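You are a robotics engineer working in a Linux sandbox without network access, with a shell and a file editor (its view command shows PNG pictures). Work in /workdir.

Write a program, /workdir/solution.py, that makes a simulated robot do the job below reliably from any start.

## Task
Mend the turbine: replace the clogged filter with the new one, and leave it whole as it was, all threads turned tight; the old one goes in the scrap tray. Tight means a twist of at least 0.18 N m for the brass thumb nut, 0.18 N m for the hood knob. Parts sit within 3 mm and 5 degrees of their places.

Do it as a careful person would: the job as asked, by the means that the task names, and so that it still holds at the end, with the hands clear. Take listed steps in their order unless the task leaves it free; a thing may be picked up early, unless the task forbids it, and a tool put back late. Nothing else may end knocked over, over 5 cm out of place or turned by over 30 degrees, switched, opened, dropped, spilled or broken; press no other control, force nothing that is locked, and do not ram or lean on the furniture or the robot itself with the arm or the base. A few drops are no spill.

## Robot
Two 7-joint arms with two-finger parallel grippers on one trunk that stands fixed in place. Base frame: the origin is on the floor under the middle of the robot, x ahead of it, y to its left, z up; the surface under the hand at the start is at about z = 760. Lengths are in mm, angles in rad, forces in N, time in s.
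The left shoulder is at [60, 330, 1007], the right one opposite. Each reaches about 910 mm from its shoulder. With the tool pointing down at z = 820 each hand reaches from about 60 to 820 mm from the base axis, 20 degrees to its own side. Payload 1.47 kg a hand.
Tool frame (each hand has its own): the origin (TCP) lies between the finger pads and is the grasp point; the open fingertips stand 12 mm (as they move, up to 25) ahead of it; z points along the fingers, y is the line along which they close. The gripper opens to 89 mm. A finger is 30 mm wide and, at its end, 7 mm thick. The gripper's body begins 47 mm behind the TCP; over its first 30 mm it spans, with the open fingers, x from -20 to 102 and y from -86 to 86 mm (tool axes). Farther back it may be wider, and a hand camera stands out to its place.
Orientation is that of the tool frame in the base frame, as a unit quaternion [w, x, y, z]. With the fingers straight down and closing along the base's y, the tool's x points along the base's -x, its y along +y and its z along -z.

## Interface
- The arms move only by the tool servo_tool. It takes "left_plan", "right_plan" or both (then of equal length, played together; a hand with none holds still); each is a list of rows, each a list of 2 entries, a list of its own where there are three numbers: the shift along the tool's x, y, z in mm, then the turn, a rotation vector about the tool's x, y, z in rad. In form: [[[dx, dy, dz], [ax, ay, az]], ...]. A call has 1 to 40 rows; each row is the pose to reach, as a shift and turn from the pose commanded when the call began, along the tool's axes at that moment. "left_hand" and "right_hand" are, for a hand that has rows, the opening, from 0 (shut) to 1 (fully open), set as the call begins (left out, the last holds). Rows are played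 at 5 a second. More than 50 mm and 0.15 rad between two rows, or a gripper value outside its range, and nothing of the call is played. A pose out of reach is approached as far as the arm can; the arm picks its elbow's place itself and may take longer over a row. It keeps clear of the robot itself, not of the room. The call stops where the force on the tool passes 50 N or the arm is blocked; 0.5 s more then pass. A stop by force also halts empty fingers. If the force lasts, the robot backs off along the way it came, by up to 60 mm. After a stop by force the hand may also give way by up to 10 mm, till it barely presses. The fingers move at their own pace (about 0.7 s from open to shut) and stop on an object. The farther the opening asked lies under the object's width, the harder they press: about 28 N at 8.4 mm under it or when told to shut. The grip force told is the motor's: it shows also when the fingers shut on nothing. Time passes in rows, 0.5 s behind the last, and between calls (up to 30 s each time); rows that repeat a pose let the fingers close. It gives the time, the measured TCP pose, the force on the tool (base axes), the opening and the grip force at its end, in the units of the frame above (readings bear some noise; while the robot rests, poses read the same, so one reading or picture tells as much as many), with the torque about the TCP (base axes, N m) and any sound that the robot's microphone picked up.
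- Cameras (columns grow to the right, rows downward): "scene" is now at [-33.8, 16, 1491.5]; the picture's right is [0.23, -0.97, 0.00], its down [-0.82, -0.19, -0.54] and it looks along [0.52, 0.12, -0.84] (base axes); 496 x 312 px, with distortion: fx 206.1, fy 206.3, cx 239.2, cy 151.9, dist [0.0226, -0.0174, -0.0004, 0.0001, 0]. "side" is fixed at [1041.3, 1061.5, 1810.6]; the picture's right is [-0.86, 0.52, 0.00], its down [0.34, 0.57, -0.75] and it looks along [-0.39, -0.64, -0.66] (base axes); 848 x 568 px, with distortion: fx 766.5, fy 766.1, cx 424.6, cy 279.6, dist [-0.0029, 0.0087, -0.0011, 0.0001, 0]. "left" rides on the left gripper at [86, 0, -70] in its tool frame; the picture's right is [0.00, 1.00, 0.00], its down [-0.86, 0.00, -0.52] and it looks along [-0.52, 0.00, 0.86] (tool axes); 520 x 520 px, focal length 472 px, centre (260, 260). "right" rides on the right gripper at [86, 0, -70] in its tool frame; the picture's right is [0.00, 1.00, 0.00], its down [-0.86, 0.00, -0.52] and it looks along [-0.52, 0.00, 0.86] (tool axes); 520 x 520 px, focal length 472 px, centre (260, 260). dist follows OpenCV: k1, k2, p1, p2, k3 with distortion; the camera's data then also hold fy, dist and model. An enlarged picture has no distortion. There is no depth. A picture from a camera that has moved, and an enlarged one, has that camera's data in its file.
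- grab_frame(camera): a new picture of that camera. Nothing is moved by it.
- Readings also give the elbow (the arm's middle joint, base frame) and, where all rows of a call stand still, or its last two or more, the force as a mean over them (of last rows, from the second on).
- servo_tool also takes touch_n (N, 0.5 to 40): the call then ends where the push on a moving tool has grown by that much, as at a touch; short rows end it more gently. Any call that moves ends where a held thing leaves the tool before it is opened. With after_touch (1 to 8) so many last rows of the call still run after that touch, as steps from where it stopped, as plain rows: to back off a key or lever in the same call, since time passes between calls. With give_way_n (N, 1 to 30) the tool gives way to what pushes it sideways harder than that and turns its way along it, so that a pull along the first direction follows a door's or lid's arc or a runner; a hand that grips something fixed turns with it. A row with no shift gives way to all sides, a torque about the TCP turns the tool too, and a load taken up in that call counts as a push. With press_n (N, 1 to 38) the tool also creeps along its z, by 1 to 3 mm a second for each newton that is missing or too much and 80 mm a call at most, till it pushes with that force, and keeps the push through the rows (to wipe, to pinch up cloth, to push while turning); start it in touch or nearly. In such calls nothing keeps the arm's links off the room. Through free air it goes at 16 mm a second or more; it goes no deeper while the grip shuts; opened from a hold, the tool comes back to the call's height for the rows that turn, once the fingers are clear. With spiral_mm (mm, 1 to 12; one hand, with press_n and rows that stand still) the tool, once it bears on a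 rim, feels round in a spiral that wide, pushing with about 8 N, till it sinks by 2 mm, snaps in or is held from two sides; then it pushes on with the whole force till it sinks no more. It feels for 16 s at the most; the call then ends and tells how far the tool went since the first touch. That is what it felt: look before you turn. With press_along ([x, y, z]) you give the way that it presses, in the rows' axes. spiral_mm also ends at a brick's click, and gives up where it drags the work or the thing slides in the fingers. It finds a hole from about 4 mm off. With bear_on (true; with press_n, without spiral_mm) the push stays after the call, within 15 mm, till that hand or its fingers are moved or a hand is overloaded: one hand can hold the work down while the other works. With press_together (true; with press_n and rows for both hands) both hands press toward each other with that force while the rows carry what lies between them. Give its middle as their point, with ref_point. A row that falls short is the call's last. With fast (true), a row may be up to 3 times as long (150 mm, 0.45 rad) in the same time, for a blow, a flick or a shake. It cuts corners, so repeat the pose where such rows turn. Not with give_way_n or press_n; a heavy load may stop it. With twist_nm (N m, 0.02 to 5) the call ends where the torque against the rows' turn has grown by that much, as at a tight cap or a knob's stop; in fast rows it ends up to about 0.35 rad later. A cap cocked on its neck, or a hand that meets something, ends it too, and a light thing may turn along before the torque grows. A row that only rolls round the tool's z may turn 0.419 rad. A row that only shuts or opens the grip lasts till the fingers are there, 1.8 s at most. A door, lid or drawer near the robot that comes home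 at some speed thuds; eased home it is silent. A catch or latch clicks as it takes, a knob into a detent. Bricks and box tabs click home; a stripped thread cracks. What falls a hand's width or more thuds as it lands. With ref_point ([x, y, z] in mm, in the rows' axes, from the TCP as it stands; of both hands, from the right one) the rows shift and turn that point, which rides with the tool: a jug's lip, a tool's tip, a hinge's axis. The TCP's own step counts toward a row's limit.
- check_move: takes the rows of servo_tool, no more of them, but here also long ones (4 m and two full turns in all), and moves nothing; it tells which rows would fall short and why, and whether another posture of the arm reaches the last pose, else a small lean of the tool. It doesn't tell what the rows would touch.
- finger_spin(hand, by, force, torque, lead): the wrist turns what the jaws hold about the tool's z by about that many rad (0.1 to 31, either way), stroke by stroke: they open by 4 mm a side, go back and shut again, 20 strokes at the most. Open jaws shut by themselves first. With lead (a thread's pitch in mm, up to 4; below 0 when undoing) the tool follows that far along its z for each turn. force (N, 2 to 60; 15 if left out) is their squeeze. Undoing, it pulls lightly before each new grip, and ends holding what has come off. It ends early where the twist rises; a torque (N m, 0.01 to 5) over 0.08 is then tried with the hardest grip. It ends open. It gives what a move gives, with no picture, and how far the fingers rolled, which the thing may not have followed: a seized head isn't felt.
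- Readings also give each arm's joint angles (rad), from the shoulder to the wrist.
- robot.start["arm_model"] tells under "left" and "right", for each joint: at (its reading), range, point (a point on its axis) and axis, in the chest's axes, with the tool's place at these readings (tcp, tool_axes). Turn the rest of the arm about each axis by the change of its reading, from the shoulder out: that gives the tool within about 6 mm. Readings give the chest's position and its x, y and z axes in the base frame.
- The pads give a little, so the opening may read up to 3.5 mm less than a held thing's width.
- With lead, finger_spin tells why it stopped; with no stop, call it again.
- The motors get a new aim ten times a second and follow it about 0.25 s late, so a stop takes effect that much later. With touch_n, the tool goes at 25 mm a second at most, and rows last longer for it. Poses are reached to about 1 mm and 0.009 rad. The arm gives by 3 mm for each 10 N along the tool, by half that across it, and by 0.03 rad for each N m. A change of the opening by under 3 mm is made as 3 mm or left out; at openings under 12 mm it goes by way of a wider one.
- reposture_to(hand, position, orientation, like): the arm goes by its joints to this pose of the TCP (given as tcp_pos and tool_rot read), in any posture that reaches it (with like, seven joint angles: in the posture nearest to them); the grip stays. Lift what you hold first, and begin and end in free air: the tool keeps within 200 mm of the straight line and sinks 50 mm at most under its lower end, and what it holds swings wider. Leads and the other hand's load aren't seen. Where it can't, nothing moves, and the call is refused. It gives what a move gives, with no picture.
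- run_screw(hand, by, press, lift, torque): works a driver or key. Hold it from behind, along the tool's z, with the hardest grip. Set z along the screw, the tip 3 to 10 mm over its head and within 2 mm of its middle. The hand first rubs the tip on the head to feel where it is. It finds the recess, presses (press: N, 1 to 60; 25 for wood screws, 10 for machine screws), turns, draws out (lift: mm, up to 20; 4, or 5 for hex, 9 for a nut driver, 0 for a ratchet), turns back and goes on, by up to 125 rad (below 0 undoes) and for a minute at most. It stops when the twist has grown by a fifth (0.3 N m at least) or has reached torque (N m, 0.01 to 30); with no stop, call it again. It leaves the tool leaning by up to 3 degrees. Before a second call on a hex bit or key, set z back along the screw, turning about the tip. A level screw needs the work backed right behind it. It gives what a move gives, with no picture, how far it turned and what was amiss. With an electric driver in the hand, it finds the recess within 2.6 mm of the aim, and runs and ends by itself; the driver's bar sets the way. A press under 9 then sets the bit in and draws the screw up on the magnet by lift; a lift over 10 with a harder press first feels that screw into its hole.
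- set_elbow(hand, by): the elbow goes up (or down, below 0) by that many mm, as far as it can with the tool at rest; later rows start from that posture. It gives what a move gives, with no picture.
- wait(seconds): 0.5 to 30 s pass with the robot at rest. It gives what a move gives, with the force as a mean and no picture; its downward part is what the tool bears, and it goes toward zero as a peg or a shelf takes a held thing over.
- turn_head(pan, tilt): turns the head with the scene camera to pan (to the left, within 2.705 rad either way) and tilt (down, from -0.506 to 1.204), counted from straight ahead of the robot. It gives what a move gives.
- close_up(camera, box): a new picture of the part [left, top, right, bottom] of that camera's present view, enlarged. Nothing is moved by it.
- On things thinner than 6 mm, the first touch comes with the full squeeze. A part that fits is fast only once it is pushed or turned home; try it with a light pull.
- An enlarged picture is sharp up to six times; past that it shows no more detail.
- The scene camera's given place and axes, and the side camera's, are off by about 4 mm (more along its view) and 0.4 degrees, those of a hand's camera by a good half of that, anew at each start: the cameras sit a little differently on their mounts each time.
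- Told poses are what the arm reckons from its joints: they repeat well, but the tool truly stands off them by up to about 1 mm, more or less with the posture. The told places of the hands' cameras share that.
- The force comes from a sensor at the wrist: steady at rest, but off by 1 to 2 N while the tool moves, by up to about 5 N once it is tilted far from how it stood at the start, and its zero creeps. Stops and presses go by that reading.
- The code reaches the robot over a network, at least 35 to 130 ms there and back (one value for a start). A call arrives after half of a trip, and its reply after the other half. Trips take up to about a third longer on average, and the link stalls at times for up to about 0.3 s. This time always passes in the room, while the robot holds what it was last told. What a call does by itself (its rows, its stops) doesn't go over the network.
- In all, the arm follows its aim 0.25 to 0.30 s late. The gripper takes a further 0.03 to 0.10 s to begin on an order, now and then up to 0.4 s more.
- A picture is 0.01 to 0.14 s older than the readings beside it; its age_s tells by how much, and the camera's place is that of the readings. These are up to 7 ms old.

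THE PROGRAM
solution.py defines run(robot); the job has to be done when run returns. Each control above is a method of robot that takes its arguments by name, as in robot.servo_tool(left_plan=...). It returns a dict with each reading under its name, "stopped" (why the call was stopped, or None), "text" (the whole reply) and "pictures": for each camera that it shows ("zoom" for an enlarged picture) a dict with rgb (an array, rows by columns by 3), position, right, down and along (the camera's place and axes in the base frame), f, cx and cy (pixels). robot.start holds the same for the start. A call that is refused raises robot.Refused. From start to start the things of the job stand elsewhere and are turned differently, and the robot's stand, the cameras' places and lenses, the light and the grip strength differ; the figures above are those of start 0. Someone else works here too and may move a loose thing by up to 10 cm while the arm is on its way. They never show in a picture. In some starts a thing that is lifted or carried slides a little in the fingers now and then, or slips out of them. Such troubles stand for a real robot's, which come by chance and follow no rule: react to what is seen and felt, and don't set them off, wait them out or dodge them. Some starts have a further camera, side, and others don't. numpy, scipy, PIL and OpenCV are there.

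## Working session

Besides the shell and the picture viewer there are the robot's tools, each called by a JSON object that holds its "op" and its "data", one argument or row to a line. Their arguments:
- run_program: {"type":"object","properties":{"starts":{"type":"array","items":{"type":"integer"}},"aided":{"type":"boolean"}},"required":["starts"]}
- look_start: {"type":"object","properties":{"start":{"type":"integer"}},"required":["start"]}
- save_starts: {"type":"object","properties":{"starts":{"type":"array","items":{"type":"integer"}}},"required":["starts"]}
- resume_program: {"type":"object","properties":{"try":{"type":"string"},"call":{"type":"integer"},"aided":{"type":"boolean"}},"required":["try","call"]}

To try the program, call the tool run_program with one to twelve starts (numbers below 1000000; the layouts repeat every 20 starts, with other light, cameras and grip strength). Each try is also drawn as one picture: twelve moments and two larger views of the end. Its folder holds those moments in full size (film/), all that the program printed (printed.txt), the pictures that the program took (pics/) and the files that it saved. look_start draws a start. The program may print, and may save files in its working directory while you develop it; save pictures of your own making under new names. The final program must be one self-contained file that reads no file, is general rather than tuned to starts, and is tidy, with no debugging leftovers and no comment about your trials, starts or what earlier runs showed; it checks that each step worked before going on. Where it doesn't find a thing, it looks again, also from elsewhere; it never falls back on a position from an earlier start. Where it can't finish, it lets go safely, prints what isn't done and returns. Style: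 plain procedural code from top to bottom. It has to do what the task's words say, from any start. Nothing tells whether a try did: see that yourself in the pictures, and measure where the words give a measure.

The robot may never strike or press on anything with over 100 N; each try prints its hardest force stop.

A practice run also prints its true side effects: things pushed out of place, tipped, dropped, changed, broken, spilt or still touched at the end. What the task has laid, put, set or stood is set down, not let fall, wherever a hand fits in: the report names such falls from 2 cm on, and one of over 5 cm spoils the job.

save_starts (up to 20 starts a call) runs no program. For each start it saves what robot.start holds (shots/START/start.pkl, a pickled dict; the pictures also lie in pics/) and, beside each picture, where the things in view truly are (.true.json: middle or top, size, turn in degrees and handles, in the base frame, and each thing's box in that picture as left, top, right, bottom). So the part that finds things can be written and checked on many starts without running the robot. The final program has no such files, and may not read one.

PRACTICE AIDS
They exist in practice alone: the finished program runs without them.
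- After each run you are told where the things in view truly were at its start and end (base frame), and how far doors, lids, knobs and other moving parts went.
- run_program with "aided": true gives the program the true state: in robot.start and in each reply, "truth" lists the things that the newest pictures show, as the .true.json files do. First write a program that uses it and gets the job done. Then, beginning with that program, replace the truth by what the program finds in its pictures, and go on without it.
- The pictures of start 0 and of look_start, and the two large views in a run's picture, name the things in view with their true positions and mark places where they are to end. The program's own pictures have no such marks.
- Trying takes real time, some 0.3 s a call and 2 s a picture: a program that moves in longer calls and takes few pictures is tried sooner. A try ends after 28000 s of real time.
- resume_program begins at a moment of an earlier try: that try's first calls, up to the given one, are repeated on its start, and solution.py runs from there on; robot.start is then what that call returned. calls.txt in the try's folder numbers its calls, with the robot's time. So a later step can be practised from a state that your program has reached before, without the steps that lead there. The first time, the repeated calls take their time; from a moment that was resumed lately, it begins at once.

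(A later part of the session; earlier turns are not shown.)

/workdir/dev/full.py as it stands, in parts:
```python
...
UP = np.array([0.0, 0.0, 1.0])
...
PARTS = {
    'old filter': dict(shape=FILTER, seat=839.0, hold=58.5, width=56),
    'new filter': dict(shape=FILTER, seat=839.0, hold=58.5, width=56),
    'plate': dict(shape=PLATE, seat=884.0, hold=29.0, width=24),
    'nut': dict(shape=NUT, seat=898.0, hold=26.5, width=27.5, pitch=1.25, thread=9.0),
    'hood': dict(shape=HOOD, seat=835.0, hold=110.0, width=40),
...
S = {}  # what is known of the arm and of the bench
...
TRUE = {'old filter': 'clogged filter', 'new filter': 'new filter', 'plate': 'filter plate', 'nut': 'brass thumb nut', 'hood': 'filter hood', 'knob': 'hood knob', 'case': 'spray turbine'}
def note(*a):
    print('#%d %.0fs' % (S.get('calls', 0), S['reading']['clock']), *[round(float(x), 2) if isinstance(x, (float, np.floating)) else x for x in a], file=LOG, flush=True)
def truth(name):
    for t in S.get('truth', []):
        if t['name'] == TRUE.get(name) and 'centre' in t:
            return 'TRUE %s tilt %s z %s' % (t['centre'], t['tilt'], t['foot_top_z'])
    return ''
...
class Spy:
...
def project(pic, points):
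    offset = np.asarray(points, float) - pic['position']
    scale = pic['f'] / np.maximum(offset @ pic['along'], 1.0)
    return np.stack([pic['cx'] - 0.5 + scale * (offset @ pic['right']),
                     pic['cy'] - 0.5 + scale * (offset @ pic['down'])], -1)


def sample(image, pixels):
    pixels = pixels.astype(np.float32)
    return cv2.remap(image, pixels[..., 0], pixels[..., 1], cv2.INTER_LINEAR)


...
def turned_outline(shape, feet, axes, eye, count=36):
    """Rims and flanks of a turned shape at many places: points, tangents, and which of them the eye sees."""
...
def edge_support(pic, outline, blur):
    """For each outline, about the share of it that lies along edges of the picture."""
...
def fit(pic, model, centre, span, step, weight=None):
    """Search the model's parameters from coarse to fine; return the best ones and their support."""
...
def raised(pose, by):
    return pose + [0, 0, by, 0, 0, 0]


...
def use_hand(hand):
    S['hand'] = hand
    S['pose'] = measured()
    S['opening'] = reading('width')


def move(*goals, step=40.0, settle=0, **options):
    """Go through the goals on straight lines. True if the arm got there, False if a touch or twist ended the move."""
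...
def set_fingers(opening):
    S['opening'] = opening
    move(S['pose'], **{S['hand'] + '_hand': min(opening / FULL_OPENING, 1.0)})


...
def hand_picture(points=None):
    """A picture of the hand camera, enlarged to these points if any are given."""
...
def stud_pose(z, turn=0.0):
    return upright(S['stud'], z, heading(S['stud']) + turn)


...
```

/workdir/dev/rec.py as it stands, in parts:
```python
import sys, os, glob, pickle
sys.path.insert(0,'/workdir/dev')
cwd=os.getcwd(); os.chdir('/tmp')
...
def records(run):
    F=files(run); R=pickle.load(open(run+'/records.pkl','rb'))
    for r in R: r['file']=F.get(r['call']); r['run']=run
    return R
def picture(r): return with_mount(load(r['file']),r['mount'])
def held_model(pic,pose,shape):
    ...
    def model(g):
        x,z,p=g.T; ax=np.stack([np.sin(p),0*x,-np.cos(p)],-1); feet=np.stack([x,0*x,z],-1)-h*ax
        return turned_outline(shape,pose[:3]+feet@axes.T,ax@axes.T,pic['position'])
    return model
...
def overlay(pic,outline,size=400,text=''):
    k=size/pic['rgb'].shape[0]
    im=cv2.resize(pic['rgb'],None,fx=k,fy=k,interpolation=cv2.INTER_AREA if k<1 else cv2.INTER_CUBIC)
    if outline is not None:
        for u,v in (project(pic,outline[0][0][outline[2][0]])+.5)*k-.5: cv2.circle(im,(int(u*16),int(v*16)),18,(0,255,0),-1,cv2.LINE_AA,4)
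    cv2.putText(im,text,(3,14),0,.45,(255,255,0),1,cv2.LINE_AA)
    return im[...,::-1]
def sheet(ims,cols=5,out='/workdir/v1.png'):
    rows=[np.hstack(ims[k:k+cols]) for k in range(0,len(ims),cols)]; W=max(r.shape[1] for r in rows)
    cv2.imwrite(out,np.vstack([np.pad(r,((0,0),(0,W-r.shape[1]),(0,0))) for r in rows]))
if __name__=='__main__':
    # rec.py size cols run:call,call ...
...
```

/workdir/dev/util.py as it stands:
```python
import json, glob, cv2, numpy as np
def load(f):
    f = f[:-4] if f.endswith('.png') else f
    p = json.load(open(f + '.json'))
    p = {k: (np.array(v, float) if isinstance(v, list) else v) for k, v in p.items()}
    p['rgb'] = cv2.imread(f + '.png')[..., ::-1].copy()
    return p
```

View /workdir/v1.png

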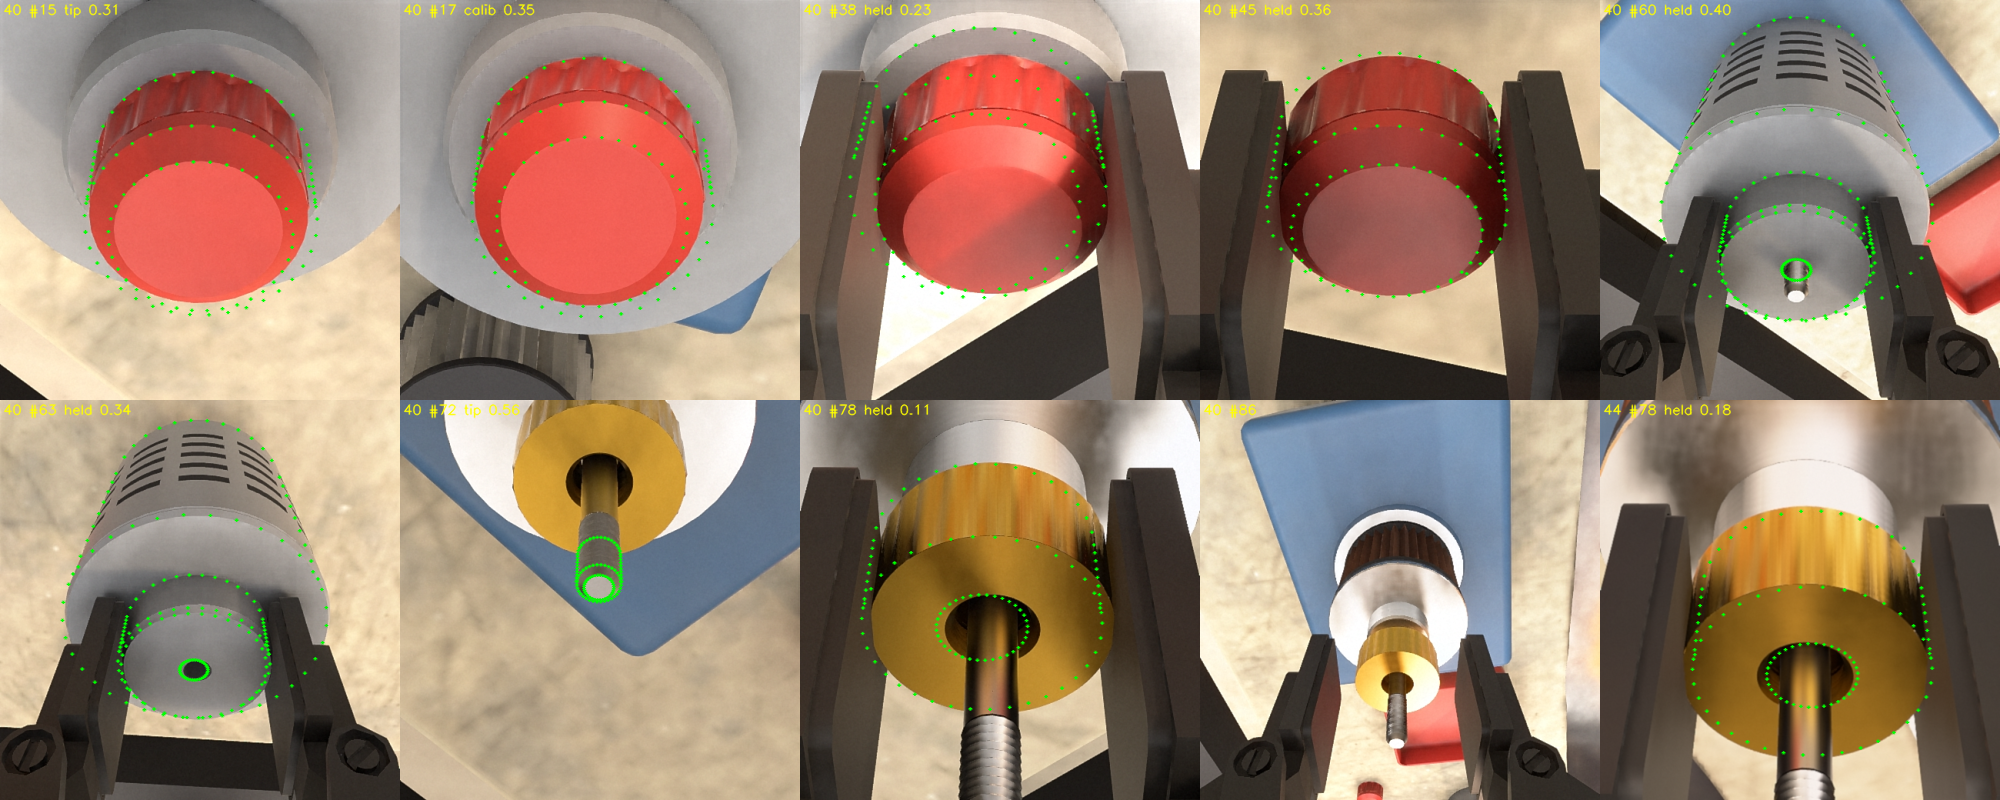

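```bash
cd /workdir; cat > dev/probe.py <<'E'

def run(robot):
    robot = Spy(robot)
    S.update(robot=robot, reading=robot.start, held=None, mount=np.zeros(6), loose={}, stack=[])
    use_hand('right')
    S['stud'] = np.array([424.6, 70.1])
    set_fingers(41)
    def tr(): hand_picture(); note(truth('nut'), [t['yaw'] for t in S['truth'] if t['name'] == TRUE['nut']])
    tr()
    for k in range(4):
        move(stud_pose(932.0 + 0.5 * k, -1.5)); set_fingers(0)
        for j in range(5):
            if not move(S['pose'] + [0, 0, 0.1, 0.5, 0, 0], twist_nm=0.12): note('TWIST'); break
        tr()
        z = S['pose'][2]
        if move(raised(S['pose'], 8), step=1.0, touch_n=8.0): note('FREE'); tr(); break
        move(raised(S['pose'], z - S['pose'][2])); set_fingers(41)
E
cat dev/full.py dev/probe.py > solution.py
cat > dev/tune.py <<'E'
import sys; sys.path.insert(0,'/workdir/dev')
from rec import *
from scipy.optimize import minimize
def tune(items, make, p0, steps=(0.6,0.3,0.15,0.07)):
    # items: (pic, foot guess, free z?)  pose = x,y,z,lean x,lean y
    p=np.array(p0,float); poses=[np.r_[f,0,0] for _,f,_ in items]
    def mod(pic,shape): return lambda g: turned_outline(shape,g[:,:3],np.c_[g[:,3:],np.sqrt(1-(g[:,3:]**2).sum(1))],pic['position'],72)
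    def refit(span):
        for i,(pic,f,free) in enumerate(items):
            poses[i],_=fit(pic,mod(pic,make(p)),poses[i],np.array([span,span,span*free,0,0]),[span/4,span/4,span/4,1,1])
    def total(q,st):
        return np.mean([edge_support(pic,mod(pic,make(q))(poses[i][None]),st*pic['f']/np.linalg.norm(poses[i][:3]-pic['position']))[0] for i,(pic,_,_) in enumerate(items)])
    refit(4)
    for st in steps:
        for it in range(3):
            for j in range(len(p)):
                c=[p+np.eye(len(p))[j]*d*st for d in (0,-1,-.5,.5,1)]
                p=c[int(np.argmax([total(q,st*.7) for q in c]))]
            refit(st*2)
        print(st,p,round(total(p,0),3),flush=True)
    return p,poses,[overlay(pic,mod(pic,make(p))(poses[i][None]),400) for i,(pic,_,_) in enumerate(items)]
if __name__=='__main__':
    R=records('runs/016_start40')+records('runs/016_start44')
    it=[(picture(r),np.r_[r['result'],934],0) for r in R if r['name']=='knob' and r['tag'] in('calib','tip')]
    p,poses,a=tune(it,lambda q:[(0,0),(q[0],0),(q[0],q[1]),(q[2],q[1]+.01),(q[2],q[3]),(q[4],17),(0,17)],[14.6,11.5,14.2,14,11])
    def heldit(r):
        P=PARTS[r['name']]; return (picture(r),r['pose'][:3]-P['hold']*UP,1)
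    it=[heldit(r) for r in R if r['name']=='nut' and r['tag']=='held']+[(picture(r),np.r_[r['result'],899],0) for r in R if r['name']=='nut' and r['tag'] in('top','tip')]
    p,poses,b=tune(it,lambda q:[(q[0],0),(q[1],0),(q[1],q[2]),(q[0],q[2])],[5.25,13.8,13])
    print([x[:3] for x in poses])
    it=[heldit(r) for r in R if r['name']=='hood' and r['tag']=='held']+[(picture(r),np.r_[r['result'],835],0) for r in R if r['name']=='hood' and r['tag'] in('top','tip')]
    p,poses,c=tune(it,lambda q:[(q[0],0),(q[1],0),(q[1],q[2]),(q[3],q[2]+.01),(q[3],q[4]),(q[5],99),(q[0],99)],[3.7,38,84,20,98,19])
    print([x[:3] for x in poses])
    sheet(a[:3]+b[:2]+c[:5])
E
python3 dev/tune.py
```

```text
0.6 [14.6 13.3 14.5 12.8 11. ] 0.482
0.3 [14.6 13.6 14.5 12.8 11. ] 0.51
0.15 [14.6  13.9  14.57 12.35 11.07] 0.536
0.07 [14.6  13.9  14.57 12.14 11.11] 0.537
0.6 [ 5.25 13.5  13.  ] 0.66
0.3 [ 5.25 13.5  13.  ] 0.66
0.15 [ 5.33 13.5  13.  ] 0.661
0.07 [ 5.29 13.54 12.96] 0.663
[array([424.61,  68.4 , 897.77]), array([574.97,  68.78, 899.48]), array([423.64,  69.79, 899.  ]), array([424.2 ,  69.66, 899.  ]), array([574.75,  69.53, 899.  ]), array([574.59,  69.47, 899.  ])]
0.6 [ 3.7 37.4 84.  20.  96.8 19. ] 0.493
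0.3 [ 3.7  37.25 84.15 19.85 96.65 19.  ] 0.503
0.15 [ 3.7  37.1  84.23 19.78 96.73 18.93] 0.51
0.07 [ 3.7  37.06 84.26 19.78 96.73 18.89] 0.511
[array([424.02,  69.83, 833.14]), array([ 459.38, -291.75,  791.97]), array([575.15,  69.09, 835.1 ]), array([ 461.19, -141.04,  795.64]), array([424.17,  69.92, 835.  ]), array([424.53,  69.98, 835.  ]), array([574.48,  69.27, 835.  ]), array([574.69,  69.52, 835.  ])]
```

{"op": "resume_program", "data": {
  "try": "runs/016_start40",
  "call": 80,
  "aided": true
}}

```text
start 40: the program ran to its end; ended at 481 s after 34 calls; force stops 0; side effects: st nut is still touched; picture: runs/017_start40/film.png
truly, at the start (base frame, mm): new filter middle [409.0, 217.0, 782.0], turned 162.0 degrees; filter hood middle [425.0, 70.0, 884.0], turned -90.0 degrees; hood knob middle [425.0, 70.0, 942.0], turned -90.0 degrees; scrap tray top [440.0, -120.0, 764.0], turned -90.0 degrees; rack pole middle [584.0, 268.0, 874.0], turned -152.0 degrees; spray turbine leaflet middle [419.0, 480.0, 893.0], turned -90.0 degrees; rack pole middle [598.0, 93.0, 874.0], turned 161.0 degrees; spray turbine middle [425.0, 77.0, 851.0], turned -90.0 degrees; scrap tray middle [440.0, -120.0, 772.0], turned -90.0 degrees
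truly, at the end (base frame, mm): new filter middle [409.0, 217.0, 782.0], turned 162.0 degrees; filter plate middle [425.0, 70.0, 891.0], turned -90.0 degrees; filter hood middle [462.0, -291.0, 809.0], turned -133.0 degrees; brass thumb nut middle [425.0, 70.0, 921.0], turned 33.0 degrees; hood knob middle [340.0, -241.0, 768.0], turned 160.0 degrees; clogged filter middle [425.0, 70.0, 861.0], turned -90.0 degrees; scrap tray top [440.0, -120.0, 764.0], turned -90.0 degrees; spray turbine middle [425.0, 77.0, 851.0], turned -90.0 degrees; rack pole middle [598.0, 93.0, 874.0], turned 161.0 degrees; scrap tray middle [440.0, -120.0, 772.0], turned -90.0 degrees; rack pole middle [584.0, 268.0, 874.0], turned -152.0 degrees; spray turbine leaflet middle [419.0, 480.0, 893.0], turned -90.0 degrees
```

```bash
cd /workdir; cut -c1-190 runs/017_start40/log.txt
```

```text
   #1 432s servo  [424.8, 70.4, 931.7] j7 -2.72 F [0.8, 0.0, 0.1] Tz 0.02 w 42.4  
#2 432s TRUE [425.0, 70.0, 912.0] tilt 0 z [905.0, 918.0] [-34.0]
   #3 438s servo  [424.8, 69.9, 931.7] j7 0.88 F [0.9, -0.6, 0.2] Tz 0.01 w 42.4  
   #4 439s servo  [424.7, 70.4, 931.7] j7 0.88 F [1.6, 0.6, 0.0] Tz 0.01 w 27.2  
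   #5 441s servo {'twist_nm': 0.12} [424.7, 70.4, 931.8] j7 0.40 F [0.7, 0.2, 1.0] Tz -0.02 w 26.7  
   #6 442s servo {'twist_nm': 0.12} [424.7, 70.4, 931.9] j7 -0.05 F [0.7, 0.1, 0.4] Tz -0.03 w 26.7  
   #7 444s servo {'twist_nm': 0.12} [424.6, 70.4, 932.0] j7 -0.51 F [0.7, -0.1, 0.3] Tz -0.01 w 26.7  
   #8 445s servo {'twist_nm': 0.12} [424.7, 70.3, 932.1] j7 -0.97 F [0.3, -0.3, 0.3] Tz -0.01 w 26.7  
   #9 446s servo {'twist_nm': 0.12} [424.7, 70.3, 932.2] j7 -1.42 F [0.2, 0.3, 0.4] Tz 0.01 w 26.7  
#10 446s TRUE [425.0, 70.0, 912.0] tilt 0 z [906.0, 919.0] [107.0]
   #11 448s servo {'touch_n': 8.0} [424.7, 70.3, 932.2] j7 -1.42 F [0.2, 0.0, 0.2] Tz 0.04 w 26.7 stopped in row 5 (right hand): the force on the tool changed by as much as was asked; the co
   #12 449s servo  [424.6, 70.3, 932.2] j7 -1.42 F [0.4, 0.0, 0.1] Tz 0.03 w 26.7  
   #13 450s servo  [424.8, 70.1, 932.4] j7 -1.42 F [0.6, 0.0, 0.2] Tz 0.01 w 40.7  
   #14 454s servo  [424.3, 69.7, 932.8] j7 0.88 F [0.8, 0.0, 0.0] Tz 0.01 w 40.7  
   #15 455s servo  [424.7, 70.2, 932.9] j7 0.88 F [2.4, 1.8, 0.1] Tz 0.0 w 26.7  
   #16 457s servo {'twist_nm': 0.12} [424.6, 70.1, 932.9] j7 0.41 F [1.2, -0.1, 0.1] Tz 0.0 w 26.7  
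   #17 458s servo {'twist_nm': 0.12} [424.6, 70.0, 933.0] j7 -0.05 F [0.2, 0.0, 0.3] Tz 0.01 w 26.7  
   #18 459s servo {'twist_nm': 0.12} [424.7, 69.9, 933.1] j7 -0.51 F [0.4, 0.0, 0.4] Tz 0.02 w 26.7  
   #19 461s servo {'twist_nm': 0.12} [424.7, 69.9, 933.2] j7 -0.96 F [0.7, 0.0, 0.4] Tz 0.0 w 26.7  
   #20 462s servo {'twist_nm': 0.12} [424.8, 69.9, 933.3] j7 -1.41 F [0.7, 0.0, -0.3] Tz 0.0 w 26.7  
#21 462s TRUE [425.0, 70.0, 913.0] tilt 0 z [906.0, 919.0] [-110.0]
   #22 464s servo {'touch_n': 8.0} [424.8, 69.9, 933.3] j7 -1.41 F [0.3, -0.4, -0.3] Tz 0.02 w 26.7 stopped in row 6 (right hand): the force on the tool changed by as much as was asked; the 
   #23 465s servo  [424.8, 69.9, 933.3] j7 -1.41 F [0.5, -0.2, -0.4] Tz 0.02 w 26.7  
   #24 466s servo  [424.8, 69.9, 933.4] j7 -1.41 F [0.6, -0.1, -0.4] Tz 0.0 w 40.7  
   #25 470s servo  [424.3, 69.6, 933.3] j7 0.88 F [0.6, -0.3, -0.2] Tz 0.0 w 40.7  
   #26 471s servo  [424.6, 70.1, 933.3] j7 0.88 F [2.0, 2.0, -0.2] Tz -0.01 w 26.5  
   #27 472s servo {'twist_nm': 0.12} [424.8, 69.8, 933.4] j7 0.42 F [0.5, -0.5, 0.1] Tz 0.0 w 26.5  
   #28 474s servo {'twist_nm': 0.12} [425.0, 69.8, 933.4] j7 -0.05 F [0.6, -0.2, 0.4] Tz 0.0 w 26.5  
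   #29 475s servo {'twist_nm': 0.12} [424.3, 70.1, 933.4] j7 -0.50 F [1.4, -0.1, -0.1] Tz 0.01 w 26.5  
   #30 477s servo {'twist_nm': 0.12} [424.7, 70.1, 933.4] j7 -0.95 F [0.9, 0.1, 0.2] Tz 0.01 w 26.5  
   #31 478s servo {'twist_nm': 0.12} [424.6, 70.2, 933.4] j7 -1.40 F [1.1, 0.2, 0.5] Tz 0.0 w 26.5  
#32 478s TRUE [425.0, 70.0, 913.0] tilt 0 z [907.0, 920.0] [33.0]
   #33 480s servo {'touch_n': 8.0} [424.6, 69.9, 941.8] j7 -1.40 F [0.7, -0.2, -0.7] Tz 0.0 w 26.5  
#33 480s FREE
#34 480s TRUE [425.0, 70.0, 921.0] tilt 0 z [915.0, 928.0] [33.0]
```

View /workdir/v1.png

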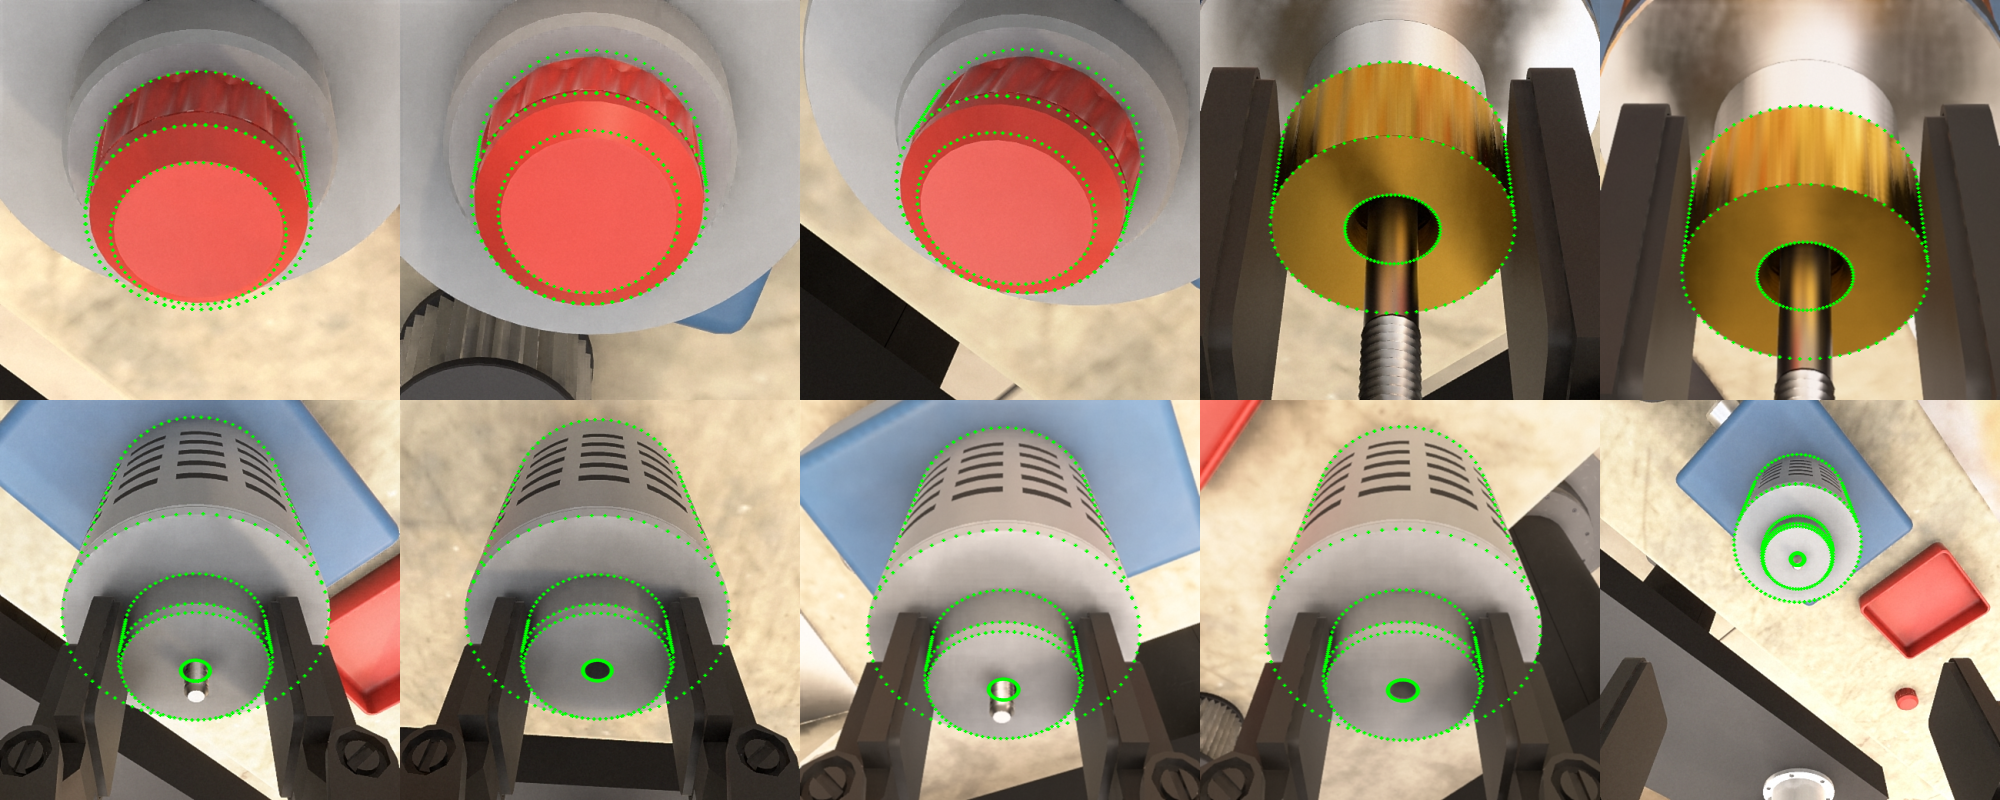

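```bash
cd /workdir; cat > dev/probe.py <<'E'

def run(robot):
    robot = Spy(robot)
    S.update(robot=robot, reading=robot.start, held=None, mount=np.zeros(6), loose={}, stack=[])
    use_hand('right')
    set_fingers(0)
    note(move(raised(S['pose'], 8), step=1.0, touch_n=8.0))
    hand_picture(); note(truth('nut'))
E
cat dev/full.py dev/probe.py > solution.py
cat > dev/t4.py <<'E'
from tune import *
R=records('runs/016_start40')+records('runs/016_start44')
it=[(picture(r),np.r_[r['result'],934],0) for r in R if r['name']=='knob' and r['tag'] in('calib','tip')][::2]
it+=[(picture(r),r['pose'][:3]-27*UP,1) for r in R if r['name']=='knob' and r['tag']=='held']
p,poses,a=tune(it,lambda q:[(0,0),(q[0],0),(q[0],q[1]),(q[2],q[1]+.01),(q[2],q[3]),(q[4],17),(0,17)],[14.3,12,14.1,14,10.7],(.3,.15,.07))
print([x[:3] for x in poses])
sheet(a[:3]+a[-4:-2])
E
cd dev && cd .. && PYTHONPATH=dev python3 dev/t4.py
```

```text
Traceback (most recent call last):
  File "/workdir/dev/t4.py", line 1, in <module>
    from tune import *
  File "/workdir/dev/tune.py", line 2, in <module>
    from rec import *
  File "/workdir/dev/rec.py", line 4, in <module>
    from full import *
  File "/workdir/dev/full.py", line 7, in <module>
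    import cv2
ModuleNotFoundError: No module named 'cv2'
```

{"op": "resume_program", "data": {
  "try": "runs/016_start40",
  "call": 81,
  "aided": true
}}

```text
start 40: the program ran to its end; ended at 508 s after 3 calls; force stops 0; side effects: st nut is still touched; picture: runs/018_start40/film.png
truly, at the start (base frame, mm): new filter middle [409.0, 217.0, 782.0], turned 162.0 degrees; filter hood middle [425.0, 70.0, 884.0], turned -90.0 degrees; hood knob middle [425.0, 70.0, 942.0], turned -90.0 degrees; scrap tray top [440.0, -120.0, 764.0], turned -90.0 degrees; rack pole middle [584.0, 268.0, 874.0], turned -152.0 degrees; spray turbine leaflet middle [419.0, 480.0, 893.0], turned -90.0 degrees; rack pole middle [598.0, 93.0, 874.0], turned 161.0 degrees; spray turbine middle [425.0, 77.0, 851.0], turned -90.0 degrees; scrap tray middle [440.0, -120.0, 772.0], turned -90.0 degrees
truly, at the end (base frame, mm): new filter middle [409.0, 217.0, 782.0], turned 162.0 degrees; filter plate middle [425.0, 70.0, 891.0], turned -90.0 degrees; filter hood middle [462.0, -291.0, 809.0], turned -133.0 degrees; brass thumb nut middle [425.0, 70.0, 921.0], turned 148.0 degrees; hood knob middle [340.0, -241.0, 768.0], turned 160.0 degrees; clogged filter middle [425.0, 70.0, 861.0], turned -90.0 degrees; scrap tray top [440.0, -120.0, 764.0], turned -90.0 degrees; spray turbine middle [425.0, 77.0, 851.0], turned -90.0 degrees; rack pole middle [598.0, 93.0, 874.0], turned 161.0 degrees; scrap tray middle [440.0, -120.0, 772.0], turned -90.0 degrees; rack pole middle [584.0, 268.0, 874.0], turned -152.0 degrees; spray turbine leaflet middle [419.0, 480.0, 893.0], turned -90.0 degrees
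```

```bash
cd /workdir; cut -c1-190 runs/018_start40/log.txt; python3 dev/t4.py
```

```text
   #1 505s servo  [424.6, 70.3, 933.2] j7 -1.04 F [0.8, 0.1, 0.2] Tz 0.0 w 27.2  
   #2 508s servo {'touch_n': 8.0} [424.6, 70.0, 941.4] j7 -1.03 F [0.6, -0.1, -0.7] Tz 0.0 w 27.2  
#2 508s True
#3 508s TRUE [425.0, 70.0, 921.0] tilt 0 z [915.0, 928.0]
0.3 [14.3  11.55 14.4  14.15 10.85] 0.505
0.15 [14.3  11.32 14.33 14.   10.78] 0.535
0.07 [14.3  11.29 14.33 14.   10.74] 0.537
[array([424.64,  71.07, 934.  ]), array([425.2,  70. , 934. ]), array([423.79,  69.92, 934.  ]), array([422.25,  68.92, 934.  ]), array([572.74,  69.97, 934.  ]), array([573.09,  70.47, 934.  ]), array([573.54,  69.77, 934.  ]), array([576.15,  67.18, 934.  ]), array([425.16,  67.73, 933.23]), array([ 340.16, -241.48,  794.4 ]), array([574.68,  68.15, 934.92]), array([461.44, -62.54, 794.52])]
```

View /workdir/v1.png

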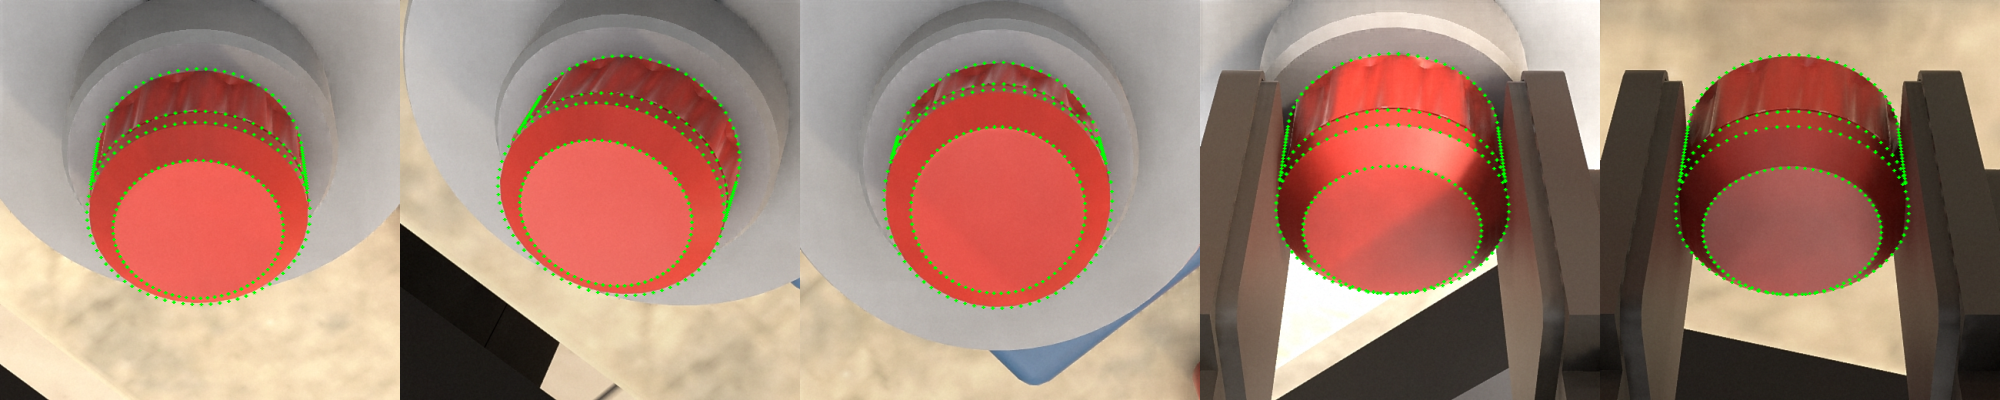

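```bash
cd /workdir; cat > dev/tune2.py <<'E'
from rec import *
def correspond(pic,pts,tan,reach):
    uv=project(pic,pts); w=project(pic,pts+.2*tan)-uv; n=np.c_[-w[:,1],w[:,0]]; n/=np.linalg.norm(n,axis=1,keepdims=True)
    if 'sm' not in pic: pic['sm']=cv2.GaussianBlur(pic['rgb'].astype(np.float32),(0,0),1.0)
    o=np.arange(-reach-1,reach+1.01,.25); prof=sample(pic['sm'],uv[:,None]+o[:,None]*n[:,None])
    g=np.linalg.norm(prof[:,4:]-prof[:,:-4],axis=2); o=o[2:-2]
    k=(g*np.exp(-.5*(o/reach*1.2)**2)).argmax(1); i=np.arange(len(k)); k=np.clip(k,1,len(o)-2)
    ok=(g[i,k]>=g[i,k-1])&(g[i,k]>=g[i,k+1])&(g[i,k]>2.5)&(uv>3).all(1)&(uv<517).all(1)
    return uv+o[k][:,None]*n,n,ok
def rims(shape,foot,eye):
    # visible rim points as (corner index, angle in base frame)
    pts,tan,seen=turned_outline(shape,foot[None],UP,eye,90); pts,tan=pts[0][seen[0]]-foot,tan[0][seen[0]]
    m=abs(tan[:,2])<.5; pts,tan=pts[m],tan[m]; C=np.array(shape,float)
    idx=np.hypot(np.hypot(*pts[:,:2].T)[:,None]-C[:,0],pts[:,2:]-C[:,1]).argmin(1)
    return idx,np.arctan2(pts[:,1],pts[:,0]),tan
def tune(items,make,p0,reaches=(.9,.6,.4,.3,.25,.25)):
    p=np.array(p0,float); feet=np.array([f for _,f,_ in items],float); f0=feet.copy(); free=np.array([z for *_,z in items])
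    for i,(pic,f,z) in enumerate(items):
        feet[i],_=fit(pic,lambda g:turned_outline(make(p),g,UP,pic['position']),f,np.array([4,4,4*z]),.7)
    def P(q,foot,idx,a): C=np.array(make(q),float)[idx]; return foot+np.c_[C[:,0]*np.cos(a),C[:,0]*np.sin(a),C[:,1]]
    for reach in reaches:
        data=[]
        for (pic,_,_),foot in zip(items,feet):
            idx,a,tan=rims(make(p),foot,pic['position']); k=pic['f']/np.linalg.norm(foot-pic['position'])
            t,n,ok=correspond(pic,P(p,foot,idx,a),tan,max(1.5,reach*k)); data.append((pic,idx[ok],a[ok],t[ok],n[ok],k))
        def res(x):
            q,F=x[:len(p)],x[len(p):].reshape(-1,3)
            return np.concatenate([((project(pic,P(q,F[i],idx,a))-t)*n).sum(1)/k for i,(pic,idx,a,t,n,k) in enumerate(data)]+[(F[:,2]-f0[:,2])*np.where(free,.02,.3),(q-p0)*.03])
        r=least_squares(res,np.r_[p,feet.ravel()],loss='soft_l1',f_scale=.05); p,feet=r.x[:len(p)],r.x[len(p):].reshape(-1,3)
    print(p,'med res',np.median(abs(r.fun)).round(3),'dz',(feet-f0)[:,2],flush=True)
    return p,feet,[overlay(pic,turned_outline(make(p),feet[i][None],UP,pic['position'],60),400) for i,(pic,_,_) in enumerate(items)]
def heldit(r): return (picture(r),r['pose'][:3]-PARTS[r['name']]['hold']*UP,1)
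if __name__=='__main__':
    R=records('runs/016_start40')+records('runs/016_start44')
    it=[(picture(r),np.r_[r['result'],934],0) for r in R if r['name']=='knob' and r['tag'] in('calib','tip')]+[heldit(r) for r in R if r['name']=='knob' and r['tag']=='held']
    p,feet,a=tune(it,lambda q:[(0,0),(q[0],0),(q[1],q[2]),(q[3],17),(0,17)],[14.3,14.1,14,10.75])
    it=[heldit(r) for r in R if r['name']=='nut' and r['tag']=='held']+[(picture(r),np.r_[r['result'],899],0) for r in R if r['name']=='nut' and r['tag'] in('top','tip')]
    p,feet,b=tune(it,lambda q:[(q[0],0),(q[3],0),(q[1],q[2]),(q[0],q[2])],[5.25,13.5,13,13.5])
    it=[heldit(r) for r in R if r['name']=='hood' and r['tag']=='held']+[(picture(r),np.r_[r['result'],835],0) for r in R if r['name']=='hood' and r['tag'] in('top','tip')]
    p,feet,c=tune(it,lambda q:[(q[0],0),(q[6],0),(q[1],q[2]),(q[3],q[2]+.01),(q[3],q[4]),(q[5],99),(q[0],99)],[3.7,37.1,84.2,19.8,96.8,18.9,37.5])
    sheet(a[:3]+a[-4:-2])
E
python3 dev/tune2.py
```

```text
[14.73 14.52 13.92 11.02] med res 0.02 dz [-3.92 -4.16 -4.16 -4.35 -3.71 -4.43 -4.31 -2.62  1.66  1.28  1.32  1.96  1.46  1.59  1.44 -0.6  -2.9  -2.77 -0.97 -2.3 ]
[ 5.27 13.57 12.78 13.57] med res 0.015 dz [ 0.05  1.82 -1.68 -0.01  0.05  1.74]
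[ 3.64 37.03 84.18 19.85 96.66 18.99 37.5 ] med res 0.041 dz [-2.41 -2.12 -0.13 -0.58 -2.15 -2.21  0.19 -0.03]
```

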